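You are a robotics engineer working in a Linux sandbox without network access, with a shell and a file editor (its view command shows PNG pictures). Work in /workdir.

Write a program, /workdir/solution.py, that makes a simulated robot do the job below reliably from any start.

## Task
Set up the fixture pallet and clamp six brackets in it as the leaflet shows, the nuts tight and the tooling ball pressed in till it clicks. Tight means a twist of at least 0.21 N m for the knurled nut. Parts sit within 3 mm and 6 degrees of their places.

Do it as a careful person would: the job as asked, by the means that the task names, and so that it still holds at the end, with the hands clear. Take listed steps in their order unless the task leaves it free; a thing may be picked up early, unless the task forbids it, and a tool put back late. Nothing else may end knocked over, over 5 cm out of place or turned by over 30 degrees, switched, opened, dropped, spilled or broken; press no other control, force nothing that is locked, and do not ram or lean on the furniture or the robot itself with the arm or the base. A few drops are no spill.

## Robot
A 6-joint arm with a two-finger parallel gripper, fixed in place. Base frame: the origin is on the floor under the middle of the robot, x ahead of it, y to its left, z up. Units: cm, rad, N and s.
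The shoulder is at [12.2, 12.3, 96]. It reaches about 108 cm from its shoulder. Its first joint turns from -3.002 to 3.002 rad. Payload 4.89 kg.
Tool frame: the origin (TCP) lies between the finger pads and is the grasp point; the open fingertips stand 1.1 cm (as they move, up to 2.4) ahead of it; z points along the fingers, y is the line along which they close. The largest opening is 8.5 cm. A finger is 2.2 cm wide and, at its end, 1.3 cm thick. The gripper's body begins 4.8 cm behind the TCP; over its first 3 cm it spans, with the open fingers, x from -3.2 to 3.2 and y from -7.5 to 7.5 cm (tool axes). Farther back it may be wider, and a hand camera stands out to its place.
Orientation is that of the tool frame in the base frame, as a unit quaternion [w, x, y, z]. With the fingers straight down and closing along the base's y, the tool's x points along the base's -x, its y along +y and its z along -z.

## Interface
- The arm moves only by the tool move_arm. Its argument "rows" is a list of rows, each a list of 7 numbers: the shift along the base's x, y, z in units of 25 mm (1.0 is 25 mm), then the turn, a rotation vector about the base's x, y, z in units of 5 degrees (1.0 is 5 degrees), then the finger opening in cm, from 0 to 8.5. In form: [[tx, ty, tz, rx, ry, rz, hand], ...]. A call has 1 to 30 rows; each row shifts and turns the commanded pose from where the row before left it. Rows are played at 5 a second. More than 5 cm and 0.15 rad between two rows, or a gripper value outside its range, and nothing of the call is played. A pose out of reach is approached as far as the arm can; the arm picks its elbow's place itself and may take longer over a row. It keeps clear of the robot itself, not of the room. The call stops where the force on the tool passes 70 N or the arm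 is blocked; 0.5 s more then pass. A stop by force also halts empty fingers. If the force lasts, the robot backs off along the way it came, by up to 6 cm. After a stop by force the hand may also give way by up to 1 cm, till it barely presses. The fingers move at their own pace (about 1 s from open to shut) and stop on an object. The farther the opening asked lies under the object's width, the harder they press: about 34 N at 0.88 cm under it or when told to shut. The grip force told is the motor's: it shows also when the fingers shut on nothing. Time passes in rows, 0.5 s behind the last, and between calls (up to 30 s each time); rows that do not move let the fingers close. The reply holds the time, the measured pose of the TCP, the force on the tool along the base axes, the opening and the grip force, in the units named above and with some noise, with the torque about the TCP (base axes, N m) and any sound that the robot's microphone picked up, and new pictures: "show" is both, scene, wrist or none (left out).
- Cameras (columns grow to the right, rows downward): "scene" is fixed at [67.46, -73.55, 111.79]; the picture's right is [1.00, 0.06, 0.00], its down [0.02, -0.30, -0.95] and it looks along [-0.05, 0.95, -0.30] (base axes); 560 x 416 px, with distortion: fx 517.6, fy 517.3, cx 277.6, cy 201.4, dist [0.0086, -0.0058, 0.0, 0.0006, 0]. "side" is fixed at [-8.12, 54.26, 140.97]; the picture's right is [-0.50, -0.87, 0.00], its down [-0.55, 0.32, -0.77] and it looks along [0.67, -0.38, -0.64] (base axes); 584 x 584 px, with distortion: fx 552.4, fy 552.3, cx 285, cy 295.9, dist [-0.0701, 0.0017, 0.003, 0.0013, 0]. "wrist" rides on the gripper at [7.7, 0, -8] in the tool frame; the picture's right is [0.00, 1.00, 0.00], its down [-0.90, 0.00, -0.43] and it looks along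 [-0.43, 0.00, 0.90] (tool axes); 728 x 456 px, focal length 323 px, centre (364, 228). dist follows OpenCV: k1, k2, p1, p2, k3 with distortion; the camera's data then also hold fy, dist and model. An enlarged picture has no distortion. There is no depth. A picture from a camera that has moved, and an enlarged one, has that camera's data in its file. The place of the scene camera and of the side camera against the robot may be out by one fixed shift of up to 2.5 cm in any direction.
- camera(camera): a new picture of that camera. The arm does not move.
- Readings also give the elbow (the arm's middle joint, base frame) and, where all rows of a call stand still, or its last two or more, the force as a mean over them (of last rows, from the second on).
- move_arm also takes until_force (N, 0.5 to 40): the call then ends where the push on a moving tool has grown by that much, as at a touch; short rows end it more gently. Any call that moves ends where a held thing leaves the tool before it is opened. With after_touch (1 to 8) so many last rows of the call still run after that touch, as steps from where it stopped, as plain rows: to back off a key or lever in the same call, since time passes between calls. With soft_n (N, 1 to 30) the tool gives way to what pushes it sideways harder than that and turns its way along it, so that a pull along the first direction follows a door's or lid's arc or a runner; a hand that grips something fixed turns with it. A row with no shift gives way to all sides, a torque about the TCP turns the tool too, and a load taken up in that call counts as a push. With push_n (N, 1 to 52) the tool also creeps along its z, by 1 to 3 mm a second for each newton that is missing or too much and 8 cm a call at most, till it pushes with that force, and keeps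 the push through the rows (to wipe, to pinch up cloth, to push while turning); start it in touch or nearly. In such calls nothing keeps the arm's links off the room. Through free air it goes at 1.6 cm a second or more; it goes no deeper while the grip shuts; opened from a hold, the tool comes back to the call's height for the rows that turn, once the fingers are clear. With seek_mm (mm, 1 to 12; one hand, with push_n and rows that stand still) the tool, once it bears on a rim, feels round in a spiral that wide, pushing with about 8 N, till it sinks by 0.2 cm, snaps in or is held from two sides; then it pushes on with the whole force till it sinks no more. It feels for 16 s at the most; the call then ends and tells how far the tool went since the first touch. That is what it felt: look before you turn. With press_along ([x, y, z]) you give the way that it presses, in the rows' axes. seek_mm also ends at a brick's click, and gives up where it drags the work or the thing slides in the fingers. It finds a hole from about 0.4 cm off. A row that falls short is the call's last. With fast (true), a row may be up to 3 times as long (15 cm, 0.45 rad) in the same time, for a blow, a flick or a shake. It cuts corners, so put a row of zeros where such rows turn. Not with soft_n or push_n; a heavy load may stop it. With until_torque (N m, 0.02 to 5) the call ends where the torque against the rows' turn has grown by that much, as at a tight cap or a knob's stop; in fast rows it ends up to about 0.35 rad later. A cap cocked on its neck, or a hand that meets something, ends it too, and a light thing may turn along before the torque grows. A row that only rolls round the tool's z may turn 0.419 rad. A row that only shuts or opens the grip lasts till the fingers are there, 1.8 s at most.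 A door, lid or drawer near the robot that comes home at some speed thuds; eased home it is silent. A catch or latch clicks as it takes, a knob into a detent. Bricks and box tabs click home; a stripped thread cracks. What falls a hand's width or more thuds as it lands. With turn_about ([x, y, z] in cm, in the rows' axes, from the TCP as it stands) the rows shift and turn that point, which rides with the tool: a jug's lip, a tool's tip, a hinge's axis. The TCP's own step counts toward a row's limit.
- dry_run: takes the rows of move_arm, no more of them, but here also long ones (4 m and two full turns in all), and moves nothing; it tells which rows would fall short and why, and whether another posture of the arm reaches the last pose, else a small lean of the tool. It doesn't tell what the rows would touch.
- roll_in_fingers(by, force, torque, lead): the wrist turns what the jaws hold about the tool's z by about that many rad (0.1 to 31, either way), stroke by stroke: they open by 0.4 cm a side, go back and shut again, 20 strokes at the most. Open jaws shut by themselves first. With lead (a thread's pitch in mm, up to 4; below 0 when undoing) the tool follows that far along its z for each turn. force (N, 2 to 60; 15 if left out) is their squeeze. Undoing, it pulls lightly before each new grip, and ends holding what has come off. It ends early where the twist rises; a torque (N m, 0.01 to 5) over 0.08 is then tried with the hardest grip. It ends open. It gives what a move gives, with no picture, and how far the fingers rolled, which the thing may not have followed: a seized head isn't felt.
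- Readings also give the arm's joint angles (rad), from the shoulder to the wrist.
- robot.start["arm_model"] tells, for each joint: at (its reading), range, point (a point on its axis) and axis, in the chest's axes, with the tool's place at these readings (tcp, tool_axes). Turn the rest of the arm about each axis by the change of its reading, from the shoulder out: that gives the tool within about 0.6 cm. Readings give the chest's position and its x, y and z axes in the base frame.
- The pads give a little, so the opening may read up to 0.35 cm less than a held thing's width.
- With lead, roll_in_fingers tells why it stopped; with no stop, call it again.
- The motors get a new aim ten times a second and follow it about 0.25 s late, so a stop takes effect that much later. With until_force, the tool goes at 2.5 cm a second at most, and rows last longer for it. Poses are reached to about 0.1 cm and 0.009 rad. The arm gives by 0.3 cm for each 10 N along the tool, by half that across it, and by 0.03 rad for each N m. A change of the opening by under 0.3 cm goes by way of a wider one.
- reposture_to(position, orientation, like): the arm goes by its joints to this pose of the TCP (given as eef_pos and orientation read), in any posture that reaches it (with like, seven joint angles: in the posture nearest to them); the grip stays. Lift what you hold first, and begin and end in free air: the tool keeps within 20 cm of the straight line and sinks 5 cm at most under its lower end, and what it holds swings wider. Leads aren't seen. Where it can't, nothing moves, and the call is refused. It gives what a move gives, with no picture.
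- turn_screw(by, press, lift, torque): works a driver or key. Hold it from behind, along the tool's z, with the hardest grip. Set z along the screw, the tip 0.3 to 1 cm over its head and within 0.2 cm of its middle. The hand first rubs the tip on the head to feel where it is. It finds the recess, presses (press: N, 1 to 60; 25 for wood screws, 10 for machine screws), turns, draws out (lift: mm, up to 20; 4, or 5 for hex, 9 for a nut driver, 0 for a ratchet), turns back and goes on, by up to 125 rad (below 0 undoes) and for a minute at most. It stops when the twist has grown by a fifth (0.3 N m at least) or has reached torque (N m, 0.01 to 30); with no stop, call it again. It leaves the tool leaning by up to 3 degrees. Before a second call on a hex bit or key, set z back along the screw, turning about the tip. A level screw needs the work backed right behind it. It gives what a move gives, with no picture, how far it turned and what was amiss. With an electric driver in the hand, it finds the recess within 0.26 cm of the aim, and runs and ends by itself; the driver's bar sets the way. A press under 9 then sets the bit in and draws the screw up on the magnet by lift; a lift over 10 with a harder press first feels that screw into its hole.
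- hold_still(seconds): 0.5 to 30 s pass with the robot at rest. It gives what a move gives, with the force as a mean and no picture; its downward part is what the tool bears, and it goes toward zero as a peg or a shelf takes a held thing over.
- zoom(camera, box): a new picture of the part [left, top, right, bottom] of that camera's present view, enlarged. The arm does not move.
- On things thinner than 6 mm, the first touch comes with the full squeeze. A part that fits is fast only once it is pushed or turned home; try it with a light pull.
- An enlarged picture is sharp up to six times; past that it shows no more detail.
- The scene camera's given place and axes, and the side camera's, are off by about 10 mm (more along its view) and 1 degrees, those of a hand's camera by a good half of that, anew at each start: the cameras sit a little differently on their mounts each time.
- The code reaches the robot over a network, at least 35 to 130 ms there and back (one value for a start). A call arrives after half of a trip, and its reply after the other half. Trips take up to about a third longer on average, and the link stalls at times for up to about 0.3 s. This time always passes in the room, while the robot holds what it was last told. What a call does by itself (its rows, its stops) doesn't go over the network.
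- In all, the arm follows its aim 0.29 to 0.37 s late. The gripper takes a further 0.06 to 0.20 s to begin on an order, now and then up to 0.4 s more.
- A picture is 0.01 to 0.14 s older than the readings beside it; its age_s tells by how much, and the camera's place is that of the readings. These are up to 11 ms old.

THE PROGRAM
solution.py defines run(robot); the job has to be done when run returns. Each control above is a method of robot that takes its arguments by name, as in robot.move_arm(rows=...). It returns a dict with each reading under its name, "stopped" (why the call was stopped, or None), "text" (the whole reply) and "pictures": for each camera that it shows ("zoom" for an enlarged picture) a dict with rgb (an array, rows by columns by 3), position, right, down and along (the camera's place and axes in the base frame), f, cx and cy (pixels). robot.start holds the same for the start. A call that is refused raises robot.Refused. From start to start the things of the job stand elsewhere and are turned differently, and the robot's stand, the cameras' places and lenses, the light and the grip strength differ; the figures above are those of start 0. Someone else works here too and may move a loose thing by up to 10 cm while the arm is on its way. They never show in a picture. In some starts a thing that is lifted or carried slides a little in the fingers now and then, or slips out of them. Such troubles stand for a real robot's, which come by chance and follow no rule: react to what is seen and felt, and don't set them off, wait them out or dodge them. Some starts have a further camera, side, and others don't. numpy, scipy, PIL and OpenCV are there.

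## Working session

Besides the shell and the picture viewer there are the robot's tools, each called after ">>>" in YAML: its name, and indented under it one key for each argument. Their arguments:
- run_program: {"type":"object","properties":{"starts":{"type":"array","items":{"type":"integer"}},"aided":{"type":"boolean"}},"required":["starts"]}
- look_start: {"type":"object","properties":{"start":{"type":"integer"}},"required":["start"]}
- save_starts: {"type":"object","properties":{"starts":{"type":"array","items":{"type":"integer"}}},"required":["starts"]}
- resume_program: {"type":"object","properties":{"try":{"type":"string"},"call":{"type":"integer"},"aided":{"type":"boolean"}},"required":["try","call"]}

Start 0 reads:
time_s: 0.0
eef_pos: [55.2, -9.74, 109.06]
orientation: [0.0, 0.0, 1.0, 0.0]
wrist_force: [0.0, 0.2, 0.4]
wrist_torque: [0.01, -0.03, -0.01]
finger_gap: 8.53
grip_force: 0.1
joint angles: [-0.466, -0.012, 0.0, 1.717, 1.705, 1.571, -0.466]
elbow: [5.9, 1.25, 138.75]
chest position: [0.01, -0.0, 96.0]
chest axes: [[1.0, 0.0002, 0.0], [-0.0002, 1.0, 0.0], [0.0, 0.0, 1.0]]
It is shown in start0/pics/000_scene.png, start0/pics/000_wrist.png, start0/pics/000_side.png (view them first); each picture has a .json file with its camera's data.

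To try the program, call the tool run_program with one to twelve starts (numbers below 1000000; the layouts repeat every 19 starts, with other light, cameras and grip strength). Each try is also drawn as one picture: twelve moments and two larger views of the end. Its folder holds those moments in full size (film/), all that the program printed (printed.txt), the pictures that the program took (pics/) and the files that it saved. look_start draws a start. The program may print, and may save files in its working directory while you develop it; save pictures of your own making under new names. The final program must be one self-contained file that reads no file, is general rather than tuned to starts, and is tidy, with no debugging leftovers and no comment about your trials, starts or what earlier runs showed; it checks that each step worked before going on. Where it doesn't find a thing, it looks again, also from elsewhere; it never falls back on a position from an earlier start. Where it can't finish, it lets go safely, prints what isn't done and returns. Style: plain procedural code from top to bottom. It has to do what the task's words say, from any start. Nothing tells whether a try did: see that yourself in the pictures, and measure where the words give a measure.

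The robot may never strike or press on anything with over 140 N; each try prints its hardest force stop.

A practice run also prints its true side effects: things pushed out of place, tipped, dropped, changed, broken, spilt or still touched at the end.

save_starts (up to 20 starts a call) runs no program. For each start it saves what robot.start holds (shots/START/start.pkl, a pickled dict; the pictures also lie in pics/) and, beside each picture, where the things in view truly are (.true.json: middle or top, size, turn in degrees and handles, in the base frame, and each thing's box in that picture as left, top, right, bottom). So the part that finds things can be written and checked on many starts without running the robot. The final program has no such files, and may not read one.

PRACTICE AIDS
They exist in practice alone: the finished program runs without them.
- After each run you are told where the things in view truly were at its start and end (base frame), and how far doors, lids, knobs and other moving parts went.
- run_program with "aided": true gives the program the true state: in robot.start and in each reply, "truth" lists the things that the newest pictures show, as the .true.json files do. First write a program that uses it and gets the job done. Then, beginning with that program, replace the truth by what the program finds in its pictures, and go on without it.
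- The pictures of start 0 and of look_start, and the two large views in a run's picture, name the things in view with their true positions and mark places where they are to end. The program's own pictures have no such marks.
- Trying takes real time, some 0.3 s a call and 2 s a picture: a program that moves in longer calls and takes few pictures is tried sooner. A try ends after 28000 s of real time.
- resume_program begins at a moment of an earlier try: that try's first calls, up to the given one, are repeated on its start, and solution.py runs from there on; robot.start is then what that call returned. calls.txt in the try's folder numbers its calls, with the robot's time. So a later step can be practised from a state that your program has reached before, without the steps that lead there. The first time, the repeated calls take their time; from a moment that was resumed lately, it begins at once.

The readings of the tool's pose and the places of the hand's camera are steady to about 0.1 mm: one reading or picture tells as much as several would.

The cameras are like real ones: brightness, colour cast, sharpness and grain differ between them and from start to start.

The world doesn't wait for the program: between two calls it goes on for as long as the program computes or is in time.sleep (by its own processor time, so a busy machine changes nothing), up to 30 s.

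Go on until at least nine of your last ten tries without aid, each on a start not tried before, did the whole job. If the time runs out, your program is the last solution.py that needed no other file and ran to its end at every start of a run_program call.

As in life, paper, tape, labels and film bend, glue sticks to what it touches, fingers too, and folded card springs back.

```bash
cd /workdir; ls -laR . | head -50; cat start0/pics/*.json; nproc; free -g; python3 -c "import cv2, scipy, numpy; print(cv2.__version__, scipy.__version__, numpy.__version__)"
```

```text
.:
total 16
drwxr-xr-x  4 agent agent 4096 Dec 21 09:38 .
drwxr-xr-x 22 root  root  4096 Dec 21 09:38 ..
drwxr-xr-x  2 agent agent 4096 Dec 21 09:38 pics
drwxr-xr-x  3 agent agent 4096 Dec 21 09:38 start0

./pics:
total 8
drwxr-xr-x 2 agent agent 4096 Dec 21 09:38 .
drwxr-xr-x 4 agent agent 4096 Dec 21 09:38 ..

./start0:
total 12
drwxr-xr-x 3 agent agent 4096 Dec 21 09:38 .
drwxr-xr-x 4 agent agent 4096 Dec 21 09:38 ..
drwxr-xr-x 2 agent agent 4096 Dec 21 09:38 pics

./start0/pics:
total 1336
drwxr-xr-x 2 agent agent   4096 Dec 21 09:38 .
drwxr-xr-x 3 agent agent   4096 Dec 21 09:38 ..
-rw-r--r-- 1 agent agent    271 Jan  1  1970 000_scene.json
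-rw-r--r-- 1 agent agent 330408 Jan  1  1970 000_scene.png
-rw-r--r-- 1 agent agent    272 Jan  1  1970 000_side.json
-rw-r--r-- 1 agent agent 524298 Jan  1  1970 000_side.png
-rw-r--r-- 1 agent agent    191 Jan  1  1970 000_wrist.json
-rw-r--r-- 1 agent agent 487381 Jan  1  1970 000_wrist.png
{"position": [67.46, -73.55, 111.79], "right": [0.9984, 0.0571, 0.0], "down": [0.0173, -0.3017, -0.9533], "along": [-0.0544, 0.9517, -0.3022], "f": 517.6, "cx": 277.6, "cy": 201.4, "fy": 517.3, "dist": [0.0086, -0.0058, 0.0, 0.0006, 0], "model": "radial", "age_s": 0.062}{"position": [-8.12, 54.26, 140.97], "right": [-0.5002, -0.8659, 0.0], "down": [-0.5539, 0.32, -0.7686], "along": [0.6656, -0.3844, -0.6397], "f": 552.4, "cx": 285.0, "cy": 295.9, "fy": 552.3, "dist": [-0.0701, 0.0017, 0.003, 0.0013, 0], "model": "radial", "age_s": 0.091}{"position": [47.39, -9.71, 117.06], "right": [0.0001, 1.0, -0.0003], "down": [0.9023, 0.0, 0.4312], "along": [0.4312, -0.0003, -0.9023], "f": 322.8, "cx": 364.0, "cy": 228.0, "age_s": 0.028}2
               total        used        free      shared  buff/cache   available
Mem:               3           0           3           0           0           3
Swap:              0           0           0
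4.12.0 1.16.1 2.3.5
```

View /workdir/start0/pics/000_scene.png

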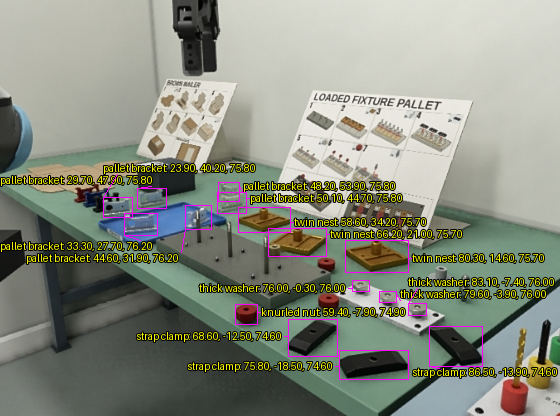

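View /workdir/start0/pics/000_wrist.png

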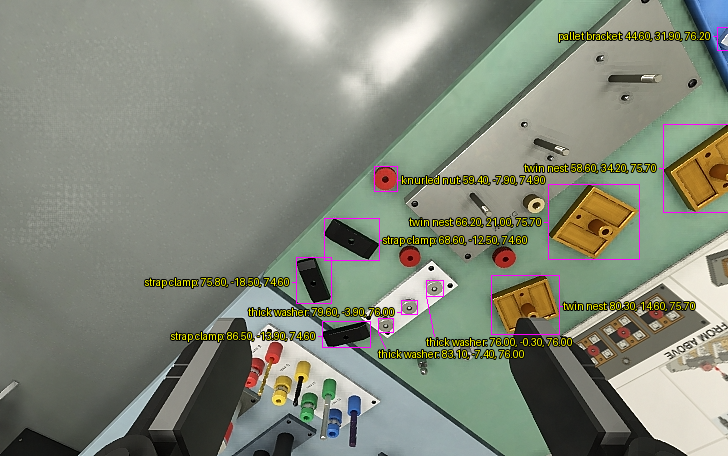

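View /workdir/start0/pics/000_side.png

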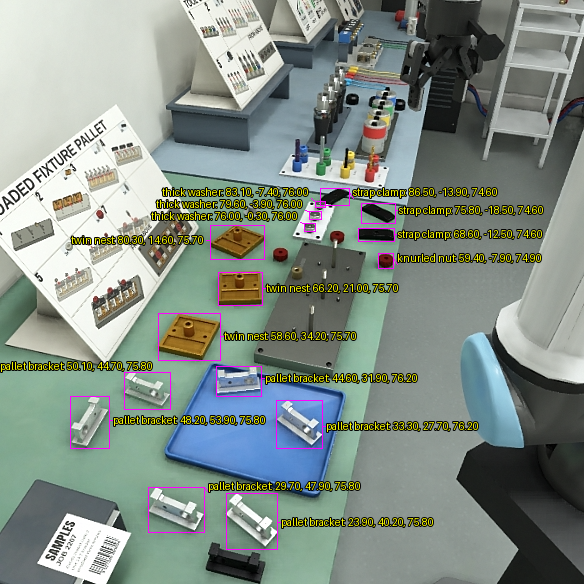

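>>> save_starts:
  starts: [0,1,2,3,4,5,6,7,8,9,10,11,12,13,14,15,16,17,18]

```text
shots/0: start.pkl, pics/000_scene.true.json, pics/000_wrist.true.json, pics/000_side.true.json
shots/1: start.pkl, pics/000_scene.true.json, pics/000_wrist.true.json, pics/000_side.true.json
shots/2: start.pkl, pics/000_scene.true.json, pics/000_wrist.true.json, pics/000_side.true.json
shots/3: start.pkl, pics/000_scene.true.json, pics/000_wrist.true.json, pics/000_side.true.json
shots/4: start.pkl, pics/000_scene.true.json, pics/000_wrist.true.json, pics/000_side.true.json
shots/5: start.pkl, pics/000_scene.true.json, pics/000_wrist.true.json, pics/000_side.true.json
shots/6: start.pkl, pics/000_scene.true.json, pics/000_wrist.true.json, pics/000_side.true.json
shots/7: start.pkl, pics/000_scene.true.json, pics/000_wrist.true.json, pics/000_side.true.json
shots/8: start.pkl, pics/000_scene.true.json, pics/000_wrist.true.json, pics/000_side.true.json
shots/9: start.pkl, pics/000_scene.true.json, pics/000_wrist.true.json, pics/000_side.true.json
shots/10: start.pkl, pics/000_scene.true.json, pics/000_wrist.true.json, pics/000_side.true.json
shots/11: start.pkl, pics/000_scene.true.json, pics/000_wrist.true.json, pics/000_side.true.json
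shots/12: start.pkl, pics/000_scene.true.json, pics/000_wrist.true.json, pics/000_side.true.json
shots/13: start.pkl, pics/000_scene.true.json, pics/000_wrist.true.json, pics/000_side.true.json
shots/14: start.pkl, pics/000_scene.true.json, pics/000_wrist.true.json, pics/000_side.true.json
shots/15: start.pkl, pics/000_scene.true.json, pics/000_wrist.true.json, pics/000_side.true.json
shots/16: start.pkl, pics/000_scene.true.json, pics/000_wrist.true.json, pics/000_side.true.json
shots/17: start.pkl, pics/000_scene.true.json, pics/000_wrist.true.json, pics/000_side.true.json
shots/18: start.pkl, pics/000_scene.true.json, pics/000_wrist.true.json, pics/000_side.true.json
```

```bash
cd /workdir; ls shots/0 shots/0/pics; cat shots/0/pics/000_scene.true.json; echo; cat shots/0/pics/000_wrist.true.json; echo; python3 -c "
import pickle
s=pickle.load(open('shots/0/start.pkl','rb'))
for k,v in s.items():
    if k=='pictures':
        for c,p in v.items():
            print(c,{a:(b.shape if hasattr(b,'shape') else b) for a,b in p.items()})
    else: print(k,v)
"; pip list 2>/dev/null
```

```text
shots/0:
pics
start.pkl

shots/0/pics:
000_scene.json
000_scene.png
000_scene.true.json
000_side.json
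000_side.png
000_side.true.json
000_wrist.json
000_wrist.png
000_wrist.true.json
{"time_s": 0.0, "things": [{"name": "twin nest", "centre": [58.6, 34.2, 75.7], "size": [8.4, 7.8, 3.4], "yaw": 135.0, "tilt": 0, "foot_top_z": [74.0, 77.4], "box": [238, 207, 290, 232]}, {"name": "pallet bracket", "centre": [29.7, 47.9, 75.8], "size": [2.4, 6.6, 3.6], "yaw": 128.0, "tilt": 0, "foot_top_z": [74.0, 77.6], "box": [137, 188, 166, 208]}, {"name": "pallet bracket", "centre": [33.3, 27.7, 76.2], "size": [2.4, 6.6, 3.6], "yaw": 109.0, "tilt": 0, "foot_top_z": [74.4, 78.0], "box": [124, 213, 157, 235]}, {"name": "strap clamp", "centre": [68.6, -12.5, 74.6], "size": [7.6, 2.8, 1.2], "yaw": 57.0, "tilt": 0, "foot_top_z": [74.0, 75.2], "box": [288, 319, 337, 356]}, {"name": "thick washer", "centre": [76.0, -0.3, 76.0], "size": [2.4, 2.3, 0.6], "yaw": -45.0, "tilt": 0, "foot_top_z": [75.7, 76.3], "box": [352, 280, 369, 291]}, {"name": "twin nest", "centre": [66.2, 21.0, 75.7], "size": [8.4, 7.8, 3.4], "yaw": -26.0, "tilt": 0, "foot_top_z": [74.0, 77.4], "box": [268, 228, 326, 256]}, {"name": "pallet bracket", "centre": [44.6, 31.9, 76.2], "size": [2.4, 6.6, 3.6], "yaw": 158.0, "tilt": 0, "foot_top_z": [74.4, 78.0], "box": [185, 205, 211, 229]}, {"name": "pallet bracket", "centre": [23.9, 40.2, 75.8], "size": [2.4, 6.6, 3.6], "yaw": 111.0, "tilt": 0, "foot_top_z": [74.0, 77.6], "box": [103, 197, 132, 217]}, {"name": "strap clamp", "centre": [86.5, -13.9, 74.6], "size": [7.6, 2.8, 1.2], "yaw": -73.0, "tilt": 0, "foot_top_z": [74.0, 75.2], "box": [429, 326, 482, 366]}, {"name": "thick washer", "centre": [79.6, -3.9, 76.0], "size": [2.4, 2.3, 0.6], "yaw": -45.0, "tilt": 0, "foot_top_z": [75.7, 76.3], "box": [379, 291, 396, 302]}, {"name": "twin nest", "centre": [80.3, 14.6, 75.7], "size": [8.4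, 7.8, 3.4], "yaw": 117.0, "tilt": 0, "foot_top_z": [74.0, 77.4], "box": [345, 240, 408, 272]}, {"name": "pallet bracket", "centre": [48.2, 53.9, 75.8], "size": [2.4, 6.6, 3.6], "yaw": 47.0, "tilt": 0, "foot_top_z": [74.0, 77.6], "box": [218, 182, 239, 201]}, {"name": "pallet bracket", "centre": [50.1, 44.7, 75.8], "size": [2.4, 6.6, 3.6], "yaw": 128.0, "tilt": 0, "foot_top_z": [74.0, 77.6], "box": [217, 192, 246, 213]}, {"name": "strap clamp", "centre": [75.8, -18.5, 74.6], "size": [7.6, 2.8, 1.2], "yaw": -165.0, "tilt": 0, "foot_top_z": [74.0, 75.2], "box": [339, 350, 408, 379]}, {"name": "thick washer", "centre": [83.1, -7.4, 76.0], "size": [2.4, 2.3, 0.6], "yaw": -45.0, "tilt": 0, "foot_top_z": [75.7, 76.3], "box": [408, 303, 426, 315]}, {"name": "knurled nut", "centre": [59.4, -7.9, 74.9], "size": [3.0, 3.0, 1.8], "yaw": 163.0, "tilt": 0, "foot_top_z": [74.0, 75.8], "box": [235, 304, 257, 324]}]}
{"time_s": 0.0, "things": [{"name": "twin nest", "centre": [58.6, 34.2, 75.7], "size": [8.4, 7.8, 3.4], "yaw": 135.0, "tilt": 0, "foot_top_z": [74.0, 77.4], "box": [663, 124, 728, 212]}, {"name": "pallet bracket", "centre": [29.7, 47.9, 75.8], "size": [2.4, 6.6, 3.6], "yaw": 128.0, "tilt": 0, "foot_top_z": [74.0, 77.6]}, {"name": "pallet bracket", "centre": [33.3, 27.7, 76.2], "size": [2.4, 6.6, 3.6], "yaw": 109.0, "tilt": 0, "foot_top_z": [74.4, 78.0]}, {"name": "strap clamp", "centre": [68.6, -12.5, 74.6], "size": [7.6, 2.8, 1.2], "yaw": 57.0, "tilt": 0, "foot_top_z": [74.0, 75.2], "box": [324, 218, 379, 260]}, {"name": "thick washer", "centre": [76.0, -0.3, 76.0], "size": [2.4, 2.3, 0.6], "yaw": -45.0, "tilt": 0, "foot_top_z": [75.7, 76.3], "box": [426, 280, 443, 296]}, {"name": "twin nest", "centre": [66.2, 21.0, 75.7], "size": [8.4, 7.8, 3.4], "yaw": -26.0, "tilt": 0,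 "foot_top_z": [74.0, 77.4], "box": [548, 184, 639, 259]}, {"name": "pallet bracket", "centre": [44.6, 31.9, 76.2], "size": [2.4, 6.6, 3.6], "yaw": 158.0, "tilt": 0, "foot_top_z": [74.4, 78.0], "box": [717, 27, 728, 50]}, {"name": "pallet bracket", "centre": [23.9, 40.2, 75.8], "size": [2.4, 6.6, 3.6], "yaw": 111.0, "tilt": 0, "foot_top_z": [74.0, 77.6]}, {"name": "strap clamp", "centre": [86.5, -13.9, 74.6], "size": [7.6, 2.8, 1.2], "yaw": -73.0, "tilt": 0, "foot_top_z": [74.0, 75.2], "box": [322, 321, 370, 347]}, {"name": "thick washer", "centre": [79.6, -3.9, 76.0], "size": [2.4, 2.3, 0.6], "yaw": -45.0, "tilt": 0, "foot_top_z": [75.7, 76.3], "box": [401, 300, 417, 314]}, {"name": "twin nest", "centre": [80.3, 14.6, 75.7], "size": [8.4, 7.8, 3.4], "yaw": 117.0, "tilt": 0, "foot_top_z": [74.0, 77.4], "box": [491, 275, 559, 334]}, {"name": "pallet bracket", "centre": [48.2, 53.9, 75.8], "size": [2.4, 6.6, 3.6], "yaw": 47.0, "tilt": 0, "foot_top_z": [74.0, 77.6]}, {"name": "pallet bracket", "centre": [50.1, 44.7, 75.8], "size": [2.4, 6.6, 3.6], "yaw": 128.0, "tilt": 0, "foot_top_z": [74.0, 77.6]}, {"name": "strap clamp", "centre": [75.8, -18.5, 74.6], "size": [7.6, 2.8, 1.2], "yaw": -165.0, "tilt": 0, "foot_top_z": [74.0, 75.2], "box": [296, 257, 331, 303]}, {"name": "thick washer", "centre": [83.1, -7.4, 76.0], "size": [2.4, 2.3, 0.6], "yaw": -45.0, "tilt": 0, "foot_top_z": [75.7, 76.3], "box": [378, 318, 393, 332]}, {"name": "knurled nut", "centre": [59.4, -7.9, 74.9], "size": [3.0, 3.0, 1.8], "yaw": 163.0, "tilt": 0, "foot_top_z": [74.0, 75.8], "box": [374, 166, 397, 191]}]}
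stopped None
text time_s: 0.0
eef_pos: [55.2, -9.74, 109.06]
orientation: [0.0, 0.0, 1.0, 0.0]
wrist_force: [0.0, 0.2, 0.4]
wrist_torque: [0.01, -0.03, -0.01]
finger_gap: 8.53
grip_force: 0.1
joint angles: [-0.466, -0.012, 0.0, 1.717, 1.705, 1.571, -0.466]
elbow: [5.9, 1.25, 138.75]
chest position: [0.01, -0.0, 96.0]
chest axes: [[1.0, 0.0002, 0.0], [-0.0002, 1.0, 0.0], [0.0, 0.0, 1.0]]
time_s 0.0
eef_pos [55.2, -9.74, 109.06]
orientation [0.0, 0.0, 1.0, 0.0]
wrist_force [0.0, 0.2, 0.4]
wrist_torque [0.01, -0.03, -0.01]
finger_gap 8.53
grip_force 0.1
joint angles [-0.466, -0.012, 0.0, 1.717, 1.705, 1.571, -0.466]
elbow [5.9, 1.25, 138.75]
chest position [0.01, -0.0, 96.0]
chest axes [[1.0, 0.0002, 0.0], [-0.0002, 1.0, 0.0], [0.0, 0.0, 1.0]]
scene {'position': (3,), 'right': (3,), 'down': (3,), 'along': (3,), 'f': 517.6, 'cx': 277.6, 'cy': 201.4, 'fy': 517.3, 'dist': (5,), 'model': 'radial', 'age_s': 0.062, 'rgb': (416, 560, 3)}
wrist {'position': (3,), 'right': (3,), 'down': (3,), 'along': (3,), 'f': 322.8, 'cx': 364.0, 'cy': 228.0, 'age_s': 0.028, 'rgb': (456, 728, 3)}
side {'position': (3,), 'right': (3,), 'down': (3,), 'along': (3,), 'f': 552.4, 'cx': 285.0, 'cy': 295.9, 'fy': 552.3, 'dist': (5,), 'model': 'radial', 'age_s': 0.091, 'rgb': (584, 584, 3)}
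arm_model {'at': [-0.46635, -0.01222, 0.0, 1.71723, 1.70519, 1.57062, -0.46635], 'range': [[-2.96706, 2.96706], [-1.65806, 1.95477], [0.0, 0.0], [0.03491, 2.86234], [-1.15192, 4.76475], [-2.96706, 2.96706], [-3.05433, 3.05433]], 'point': [[6.0, 0.0, 0.0], [12.2, 12.33, 0.0], [12.2, 12.33, 0.0], [5.85, 0.86, 42.5], [40.55, -16.6, 37.26], [46.26, -5.26, 37.26], [55.2, -9.76, 27.26]], 'axis': [[0.0, 0.0, 1.0], [0.4496, 0.8933, 0.0], [0.0, 0.0, 0.0], [0.4496, 0.8933, 0.0], [-0.4496, -0.8933, 0.0], [-0.8933, 0.4496, -0.0004], [0.0004, 0.0, -1.0]], 'slides': [False, False, False, False, False, False, False], 'tcp': [55.2, -9.76, 13.06], 'tool_axes': [[-1.0, 0.0, -0.0004], [0.0, 1.0, 0.0], [0.0004, 0.0, -1.0]]}
```

```bash
cd /workdir; mkdir -p tmp; python3 -c "
import pickle,cv2,numpy as np
for cam in ['scene','wrist','side']:
    ims=[]
    for i in range(19):
        s=pickle.load(open(f'shots/{i}/start.pkl','rb'))
        p=s['pictures'].get(cam)
        if cam=='scene': print(i,s['eef_pos'],s['orientation'],list(s['pictures']),[ (c,q['rgb'].shape[:2],q['f'],q['position'].round(0).tolist()) for c,q in s['pictures'].items()], s['chest position'])
        im=np.zeros((400,560,3),np.uint8)
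        if p is not None:
            r=p['rgb'][...,::-1]; k=min(560/r.shape[1],400/r.shape[0]); r=cv2.resize(r,None,fx=k,fy=k,interpolation=cv2.INTER_AREA); im[:r.shape[0],:r.shape[1]]=r[:400,:560]
        cv2.putText(im,str(i),(5,25),0,1,(0,0,255),2)
        ims.append(im)
    ims.append(ims[0]*0)
    for j in range(2):
        a=ims[j*10:j*10+10]+[ims[0]*0]*2
        cv2.imwrite(f'tmp/{cam}{j}.png',np.vstack([np.hstack(a[k*3:k*3+3]) for k in range(4)]))
"
```

```text
0 [55.2, -9.74, 109.06] [0.0, 0.0, 1.0, 0.0] ['scene', 'wrist', 'side'] [('scene', (416, 560), 517.6, [67.0, -74.0, 112.0]), ('wrist', (456, 728), 322.8, [47.0, -10.0, 117.0]), ('side', (584, 584), 552.4, [-8.0, 54.0, 141.0])] [0.01, -0.0, 96.0]
1 [49.31, -12.96, 109.98] [0.0, 0.0, 1.0, 0.0] ['scene', 'wrist', 'side'] [('scene', (416, 560), 509.5, [90.0, -60.0, 110.0]), ('wrist', (456, 728), 322.8, [42.0, -13.0, 118.0]), ('side', (584, 584), 734.3, [95.0, -64.0, 177.0])] [-0.01, -0.01, 96.0]
2 [57.11, -8.53, 110.99] [0.0, 0.0, 1.0, 0.0] ['scene', 'wrist', 'side'] [('scene', (416, 560), 456.2, [110.0, -31.0, 120.0]), ('wrist', (456, 728), 322.8, [49.0, -8.0, 119.0]), ('side', (584, 584), 492.8, [1.0, 52.0, 161.0])] [-0.0, -0.01, 95.98]
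3 [35.62, 52.77, 107.23] [0.0, 0.0, 1.0, 0.0] ['scene', 'wrist', 'side'] [('scene', (416, 560), 451.2, [60.0, -57.0, 112.0]), ('wrist', (456, 728), 322.8, [28.0, 53.0, 115.0]), ('side', (584, 584), 494.0, [74.0, -18.0, 169.0])] [-0.0, 0.01, 95.99]
4 [37.07, 32.26, 108.78] [0.0, 0.0, 1.0, 0.0] ['scene', 'wrist', 'side'] [('scene', (416, 560), 539.0, [-29.0, 69.0, 111.0]), ('wrist', (456, 728), 322.8, [29.0, 32.0, 117.0]), ('side', (584, 584), 515.0, [71.0, -31.0, 154.0])] [-0.02, 0.01, 96.0]
5 [43.23, 25.83, 107.09] [0.0, 0.0, 1.0, 0.0] ['scene', 'wrist', 'side'] [('scene', (416, 560), 469.8, [95.0, -30.0, 112.0]), ('wrist', (456, 728), 322.8, [35.0, 26.0, 115.0]), ('side', (584, 584), 686.2, [73.0, -57.0, 160.0])] [0.02, 0.0, 95.99]
6 [58.39, 0.92, 103.22] [0.0, 0.0, 1.0, 0.0] ['scene', 'wrist', 'side'] [('scene', (416, 560), 569.5, [96.0, -73.0, 111.0]), ('wrist', (456, 728), 322.8, [51.0, 1.0, 111.0]), ('side', (584, 584), 518.9, [-2.0, 72.0, 143.0])] [0.01, 0.0, 96.0]
7 [60.91, -8.49, 108.35] [0.0, 0.0, 1.0, 0.0] ['scene', 'wrist', 'side'] [('scene', (416, 560), 493.7, [-32.0, 51.0, 121.0]), ('wrist', (456, 728), 322.8, [53.0, -8.0, 116.0]), ('side', (584, 584), 484.7, [120.0, 16.0, 145.0])] [0.01, -0.01, 96.0]
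8 [56.03, 2.13, 107.43] [0.0, 0.0, 1.0, 0.0] ['scene', 'wrist', 'side'] [('scene', (416, 560), 548.7, [45.0, -59.0, 119.0]), ('wrist', (456, 728), 322.8, [48.0, 2.0, 115.0]), ('side', (584, 584), 541.0, [-4.0, 46.0, 166.0])] [0.01, -0.0, 96.0]
9 [35.12, 28.06, 109.11] [0.0, 0.0, 1.0, 0.0] ['scene', 'wrist', 'side'] [('scene', (416, 560), 509.6, [72.0, -49.0, 122.0]), ('wrist', (456, 728), 322.8, [27.0, 28.0, 117.0]), ('side', (584, 584), 734.3, [102.0, -39.0, 183.0])] [0.01, 0.02, 95.97]
10 [45.63, 40.9, 102.54] [0.0, 0.0, 1.0, 0.0] ['scene', 'wrist', 'side'] [('scene', (416, 560), 448.9, [96.0, -51.0, 129.0]), ('wrist', (456, 728), 322.8, [38.0, 41.0, 111.0]), ('side', (584, 584), 734.3, [99.0, -99.0, 197.0])] [0.01, -0.0, 96.0]
11 [46.42, 20.59, 109.9] [0.0, 0.0, 1.0, 0.0] ['scene', 'wrist', 'side'] [('scene', (416, 560), 555.9, [-35.0, 39.0, 116.0]), ('wrist', (456, 728), 322.8, [39.0, 20.0, 118.0]), ('side', (584, 584), 579.3, [69.0, -40.0, 150.0])] [-0.03, 0.01, 95.99]
12 [58.34, 5.44, 106.1] [0.0, 0.0, 1.0, 0.0] ['scene', 'wrist', 'side'] [('scene', (416, 560), 506.1, [83.0, -44.0, 120.0]), ('wrist', (456, 728), 322.8, [51.0, 5.0, 114.0]), ('side', (584, 584), 570.5, [-18.0, 73.0, 139.0])] [0.0, 0.03, 96.0]
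13 [44.47, 45.61, 109.71] [0.0, 0.0, 1.0, 0.0] ['scene', 'wrist', 'side'] [('scene', (416, 560), 547.7, [-22.0, 51.0, 111.0]), ('wrist', (456, 728), 322.8, [37.0, 45.0, 118.0]), ('side', (584, 584), 543.2, [79.0, -29.0, 167.0])] [-0.01, -0.01, 96.01]
14 [53.88, 15.39, 102.51] [0.0, 0.0, 1.0, 0.002] ['scene', 'wrist', 'side'] [('scene', (416, 560), 547.2, [58.0, -65.0, 117.0]), ('wrist', (456, 728), 322.8, [46.0, 15.0, 111.0]), ('side', (584, 584), 613.8, [-9.0, 52.0, 160.0])] [-0.0, -0.0, 95.98]
15 [61.27, 15.77, 107.51] [0.0, 0.0, 1.0, 0.0] ['scene', 'wrist', 'side'] [('scene', (416, 560), 569.5, [91.0, -87.0, 127.0]), ('wrist', (456, 728), 322.8, [54.0, 16.0, 116.0]), ('side', (584, 584), 734.3, [-37.0, 63.0, 174.0])] [0.01, -0.01, 96.0]
16 [42.98, 24.45, 110.93] [0.001, 0.0, 1.0, 0.0] ['scene', 'wrist', 'side'] [('scene', (416, 560), 492.3, [72.0, -58.0, 130.0]), ('wrist', (456, 728), 322.8, [35.0, 24.0, 119.0]), ('side', (584, 584), 734.3, [-56.0, 43.0, 164.0])] [0.01, -0.0, 96.0]
17 [53.16, 17.73, 103.5] [0.0, 0.0, 1.0, 0.0] ['scene', 'wrist', 'side'] [('scene', (416, 560), 513.0, [76.0, -51.0, 112.0]), ('wrist', (456, 728), 322.8, [45.0, 18.0, 112.0]), ('side', (584, 584), 503.6, [-2.0, 50.0, 156.0])] [0.02, -0.01, 96.0]
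18 [38.93, 28.88, 105.35] [-0.001, 0.0, 1.0, 0.0] ['scene', 'wrist', 'side'] [('scene', (416, 560), 462.7, [78.0, -63.0, 120.0]), ('wrist', (456, 728), 322.8, [31.0, 29.0, 113.0]), ('side', (584, 584), 734.3, [85.0, -103.0, 199.0])] [-0.0, -0.01, 96.0]
```

View /workdir/tmp/scene0.png

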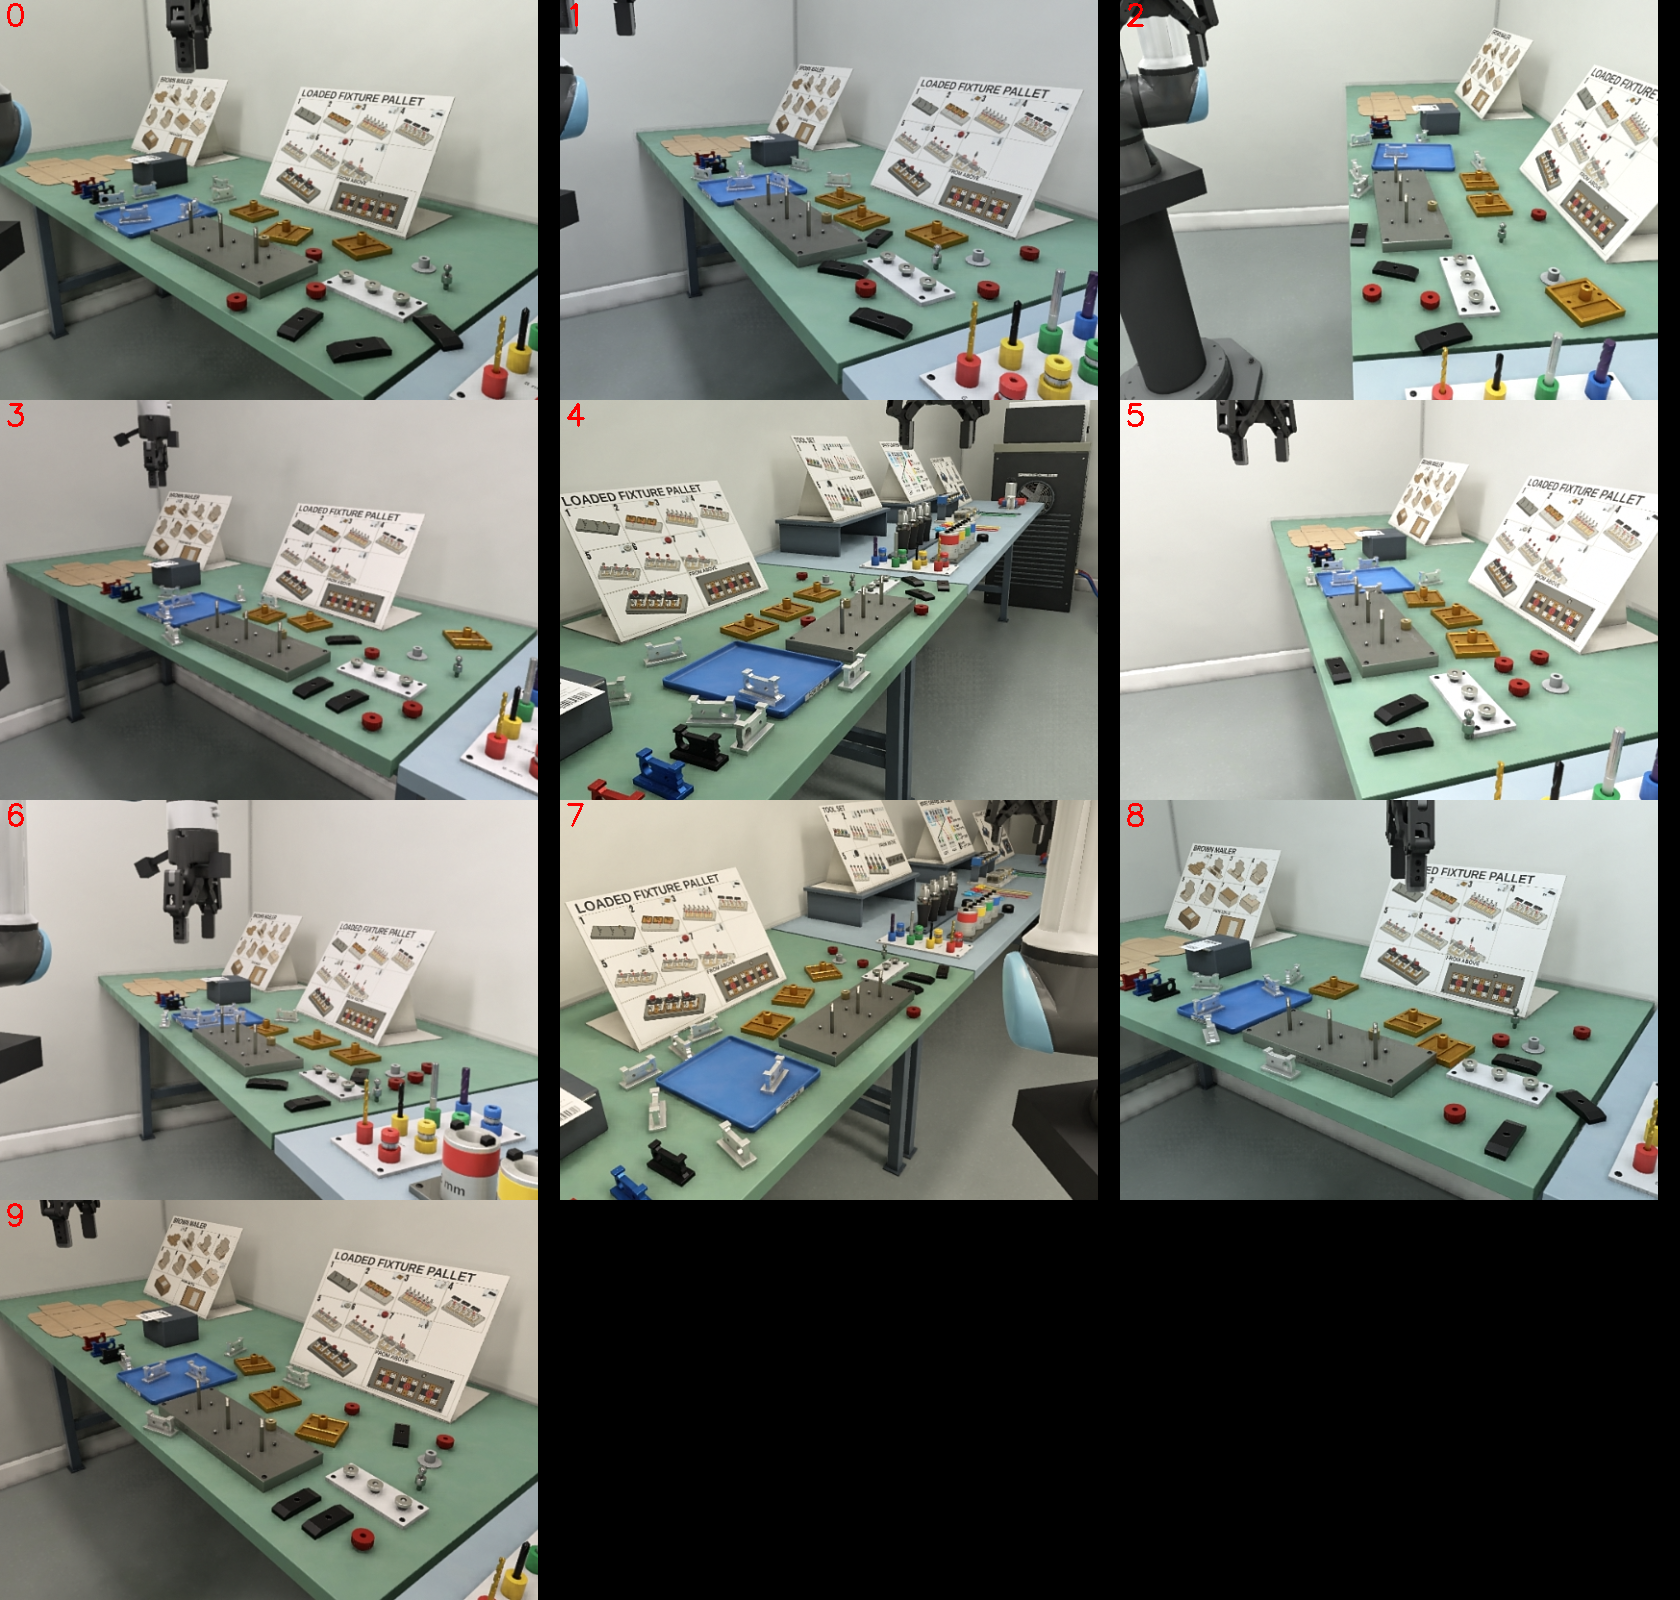

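View /workdir/tmp/wrist0.png

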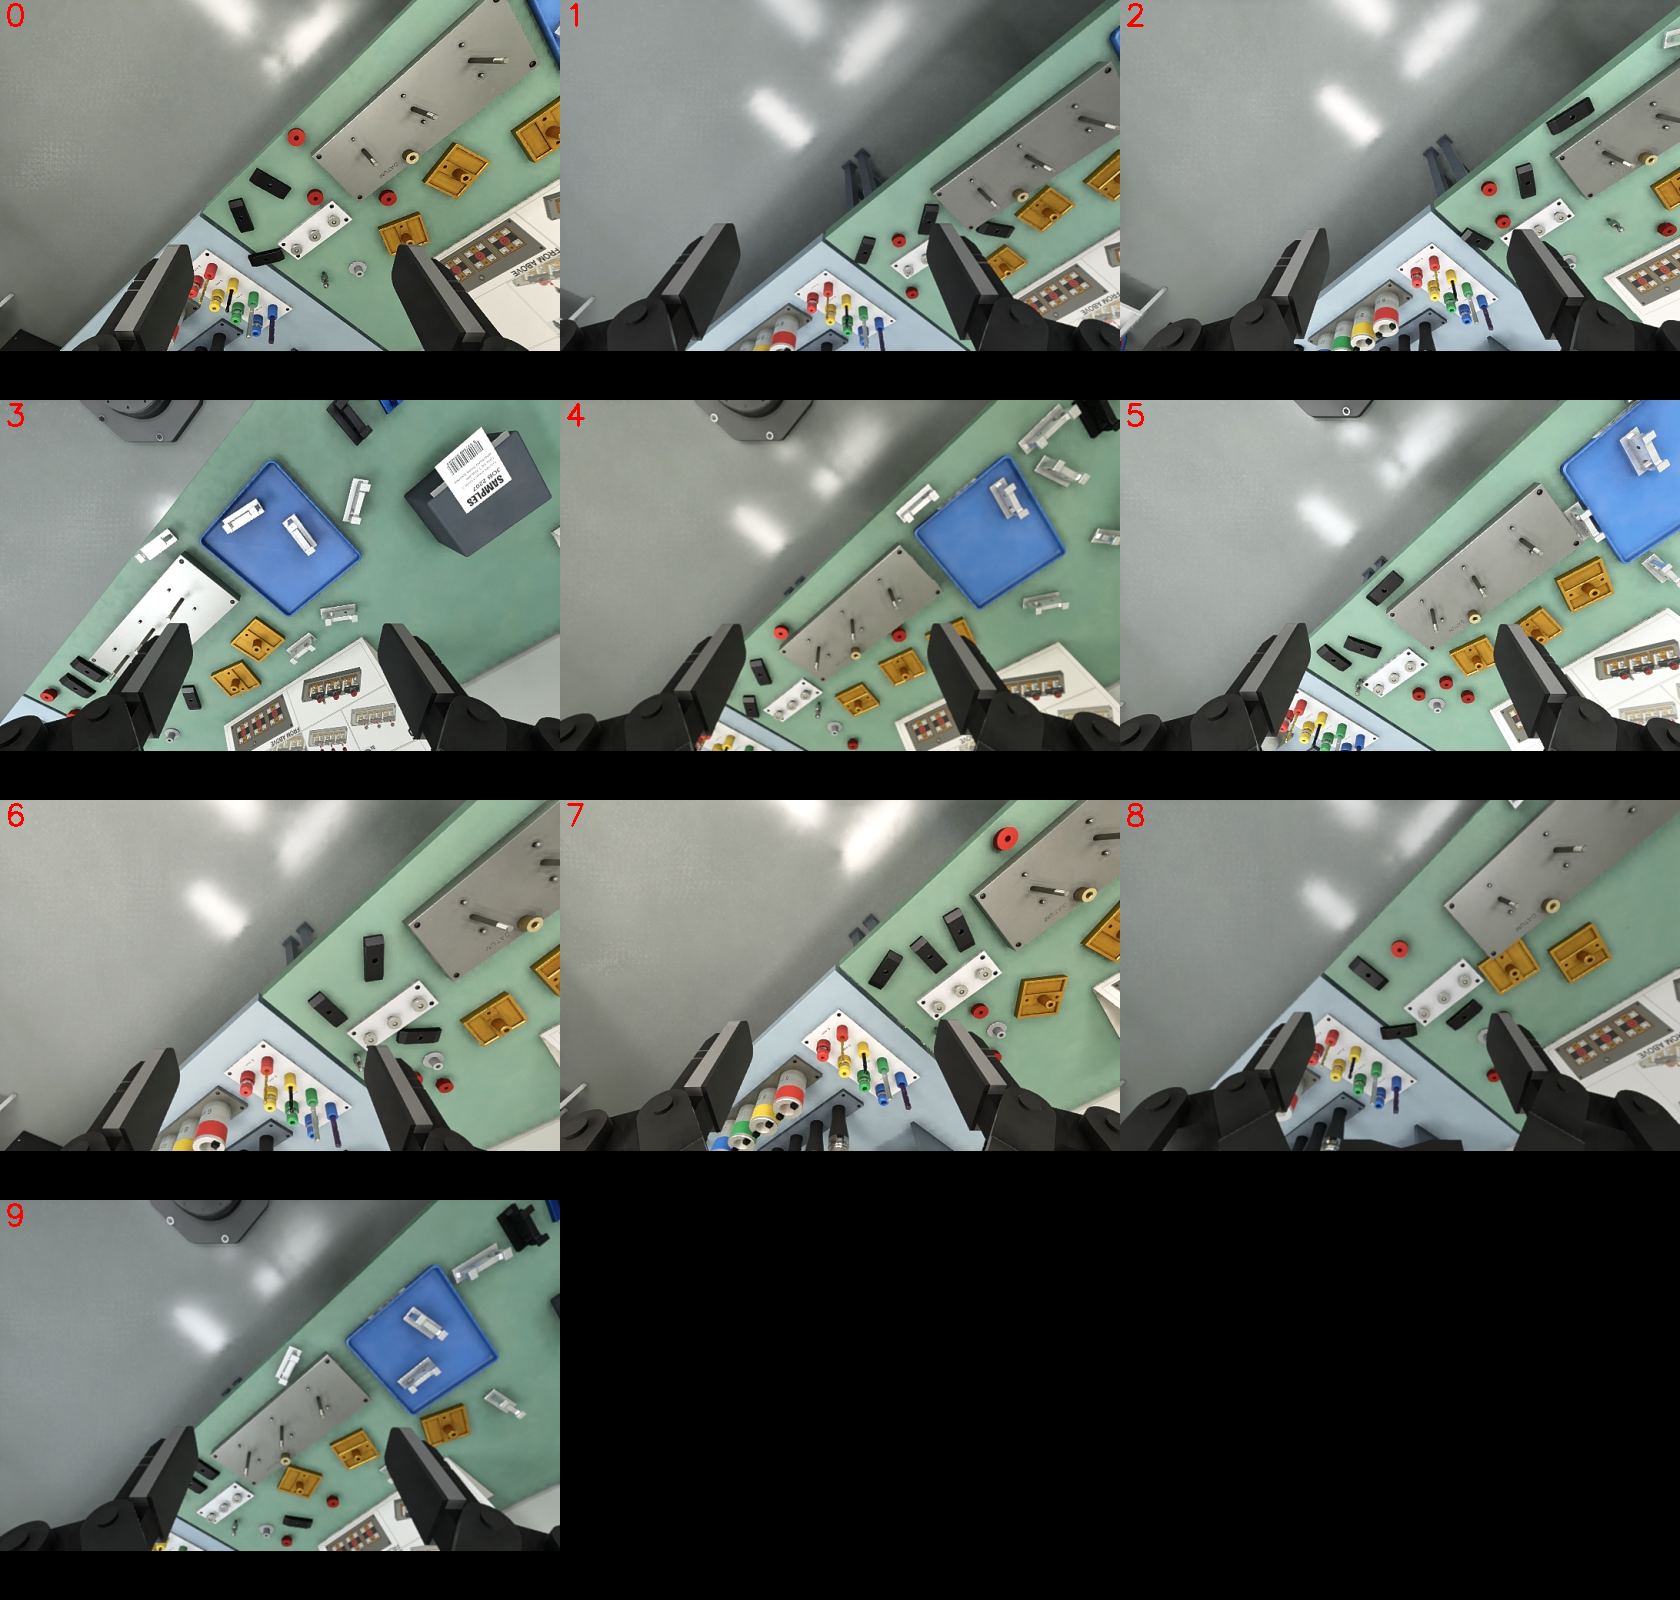

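```bash
cd /workdir; cat > solution.py <<'EOF'
import numpy as np, pickle
from scipy.spatial.transform import Rotation as Ro
def pose(r):
    q=r['orientation']; return np.array(r['eef_pos'],float), Ro.from_quat([q[1],q[2],q[3],q[0]])
def down(yaw,tilt=0):
    return Ro.from_euler('z',yaw,degrees=True)*Ro.from_euler('y',180-tilt,degrees=True)
def go(robot,r,p,R,hand,show='none'):
    p0,R0=pose(r)
    d=np.array(p)-p0; w=(R*R0.inv()).as_rotvec()
    n=int(max(1,np.ceil(np.linalg.norm(d)/4),np.ceil(np.linalg.norm(w)/0.14)))
    row=list(d/n/2.5)+list(np.degrees(w)/n/5)+[hand]
    while n>0:
        k=min(n,30); n-=k
        r=robot.move_arm(rows=[row]*k,show=show if n==0 else 'none')
    return r
def run(robot):
    r=robot.start
    z=robot.zoom(camera='scene',box=[265,85,480,250])
    print(z['text']); print({k:(v.shape if hasattr(v,'shape') and v.ndim>1 else v) for k,v in z['pictures']['zoom'].items()})
    r=go(robot,r,[62,20,112],down(45,65),8.5,'both')
    print(r['text'])
    for box in ([214,50,514,300],[200,60,380,200],[350,60,530,200],[200,170,380,310],[350,170,530,310]):
        z=robot.zoom(camera='wrist',box=box)
        print({k:(v.shape if hasattr(v,'shape') and v.ndim>1 else v) for k,v in z['pictures']['zoom'].items()})
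EOF
```

```text
(no output)
```

>>> run_program:
  starts: [0]

```text
start 0: the program ran to its end; ended at 4 s after 7 calls; force stops 0; side effects: none; picture: runs/002_start0/film.png
truly, at the start (base frame, cm): twin nest middle [58.6, 34.2, 75.7], turned 135.0 degrees; pallet bracket middle [29.7, 47.9, 75.8], turned 128.0 degrees; pallet bracket middle [33.3, 27.7, 76.2], turned 109.0 degrees; strap clamp middle [68.6, -12.5, 74.6], turned 57.0 degrees; thick washer middle [76.0, -0.3, 76.0], turned -45.0 degrees; twin nest middle [66.2, 21.0, 75.7], turned -26.0 degrees; pallet bracket middle [44.6, 31.9, 76.2], turned 158.0 degrees; pallet bracket middle [23.9, 40.2, 75.8], turned 111.0 degrees; strap clamp middle [86.5, -13.9, 74.6], turned -73.0 degrees; thick washer middle [79.6, -3.9, 76.0], turned -45.0 degrees; twin nest middle [80.3, 14.6, 75.7], turned 117.0 degrees; pallet bracket middle [48.2, 53.9, 75.8], turned 47.0 degrees; pallet bracket middle [50.1, 44.7, 75.8], turned 128.0 degrees; strap clamp middle [75.8, -18.5, 74.6], turned -165.0 degrees; thick washer middle [83.1, -7.4, 76.0], turned -45.0 degrees; knurled nut middle [59.4, -7.9, 74.9], turned 163.0 degrees
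truly, at the end (base frame, cm): twin nest middle [58.6, 34.2, 75.7], turned 135.0 degrees; pallet bracket middle [29.7, 47.9, 75.8], turned 128.0 degrees; pallet bracket middle [33.3, 27.7, 76.2], turned 109.0 degrees; strap clamp middle [68.6, -12.5, 74.6], turned 57.0 degrees; thick washer middle [76.0, -0.3, 76.0], turned -45.0 degrees; twin nest middle [66.2, 21.0, 75.7], turned -26.0 degrees; pallet bracket middle [44.6, 31.9, 76.2], turned 158.0 degrees; pallet bracket middle [23.9, 40.2, 75.8], turned 111.0 degrees; strap clamp middle [86.5, -13.9, 74.6], turned -73.0 degrees; thick washer middle [79.6, -3.9, 76.0], turned -45.0 degrees; twin nest middle [80.3, 14.6, 75.7], turned 117.0 degrees; pallet bracket middle [48.2, 53.9, 75.8], turned 47.0 degrees; pallet bracket middle [50.1, 44.7, 75.8], turned 128.0 degrees; strap clamp middle [75.8, -18.5, 74.6], turned -165.0 degrees; thick washer middle [83.1, -7.4, 76.0], turned -45.0 degrees; knurled nut middle [59.4, -7.9, 74.9], turned 163.0 degrees
2.51 times; it has an f, cx and cy of its own
{'position': array([ 67.46, -73.55, 111.79]), 'right': array([0.9984, 0.0571, 0.    ]), 'down': array([ 0.0173, -0.3017, -0.9533]), 'along': array([-0.0544,  0.9517, -0.3022]), 'f': 1297.7, 'cx': 42.5, 'cy': 291.7, 'age_s': 0.049, 'rgb': (414, 560, 3)}
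time_s: 3.1
eef_pos: [61.96, 19.94, 111.84]
orientation: [0.497, -0.323, 0.779, 0.206]
wrist_force: [0.1, 0.3, 0.3]
wrist_torque: [0.03, -0.02, 0.0]
finger_gap: 8.53
grip_force: 0.0
joint angles: [-0.227, 0.017, 0.0, 2.21, 3.079, 0.693, -0.593]
elbow: [7.19, 0.73, 138.34]
joints allow a turn about the tool's z of: [3.665, -2.443]
chest position: [0.01, -0.0, 96.0]
chest axes: [[1.0, 0.0, 0.0], [0.0, 1.0, 0.0], [0.0, 0.0, 1.0]]
{'position': array([ 54.46,  12.56, 108.26]), 'right': array([-0.7069,  0.7073, -0.0017]), 'down': array([-0.0095, -0.007 ,  0.9999]), 'along': array([0.7072, 0.7069, 0.0116]), 'f': 588.8, 'cx': 364.0, 'cy': 324.7, 'age_s': 0.016, 'rgb': (456, 728, 3)}
{'position': array([ 54.43,  12.55, 108.25]), 'right': array([-0.707 ,  0.7072, -0.0015]), 'down': array([-0.0097, -0.0075,  0.9999]), 'along': array([0.7071, 0.707 , 0.0122]), 'f': 1051.4, 'cx': 605.0, 'cy': 547.2, 'age_s': 0.019, 'rgb': (456, 728, 3)}
{'position': array([ 54.43,  12.54, 108.25]), 'right': array([-0.7071,  0.7071, -0.0015]), 'down': array([-0.0098, -0.0076,  0.9999]), 'along': array([0.7071, 0.707 , 0.0123]), 'f': 1051.4, 'cx': 116.5, 'cy': 547.2, 'age_s': 0.033, 'rgb': (456, 728, 3)}
{'position': array([ 54.43,  12.54, 108.25]), 'right': array([-0.7071,  0.7071, -0.0016]), 'down': array([-0.0099, -0.0076,  0.9999]), 'along': array([0.707 , 0.7071, 0.0124]), 'f': 1051.4, 'cx': 605.0, 'cy': 188.9, 'age_s': 0.036, 'rgb': (456, 728, 3)}
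{'position': array([ 54.43,  12.54, 108.25]), 'right': array([-0.7071,  0.7071, -0.0016]), 'down': array([-0.0099, -0.0077,  0.9999]), 'along': array([0.707 , 0.7071, 0.0125]), 'f': 1051.4, 'cx': 116.5, 'cy': 188.9, 'age_s': 0.04, 'rgb': (456, 728, 3)}
```

```bash
cd /workdir; ls runs/002_start0 runs/002_start0/pics; cat runs/002_start0/calls.txt
```

```text
runs/002_start0:
calls.txt
film
film.png
pics
printed.txt
solution.py

runs/002_start0/pics:
000_scene.json
000_scene.png
000_side.json
000_side.png
000_wrist.json
000_wrist.png
001_zoom.json
001_zoom.png
002_scene.json
002_scene.png
002_wrist.json
002_wrist.png
003_zoom.json
003_zoom.png
004_zoom.json
004_zoom.png
005_zoom.json
005_zoom.png
006_zoom.json
006_zoom.png
007_zoom.json
007_zoom.png
1 0.1 s zoom
2 3.1 s move_arm
3 3.2 s zoom
4 3.3 s zoom
5 3.4 s zoom
6 3.5 s zoom
7 3.5 s zoom
```

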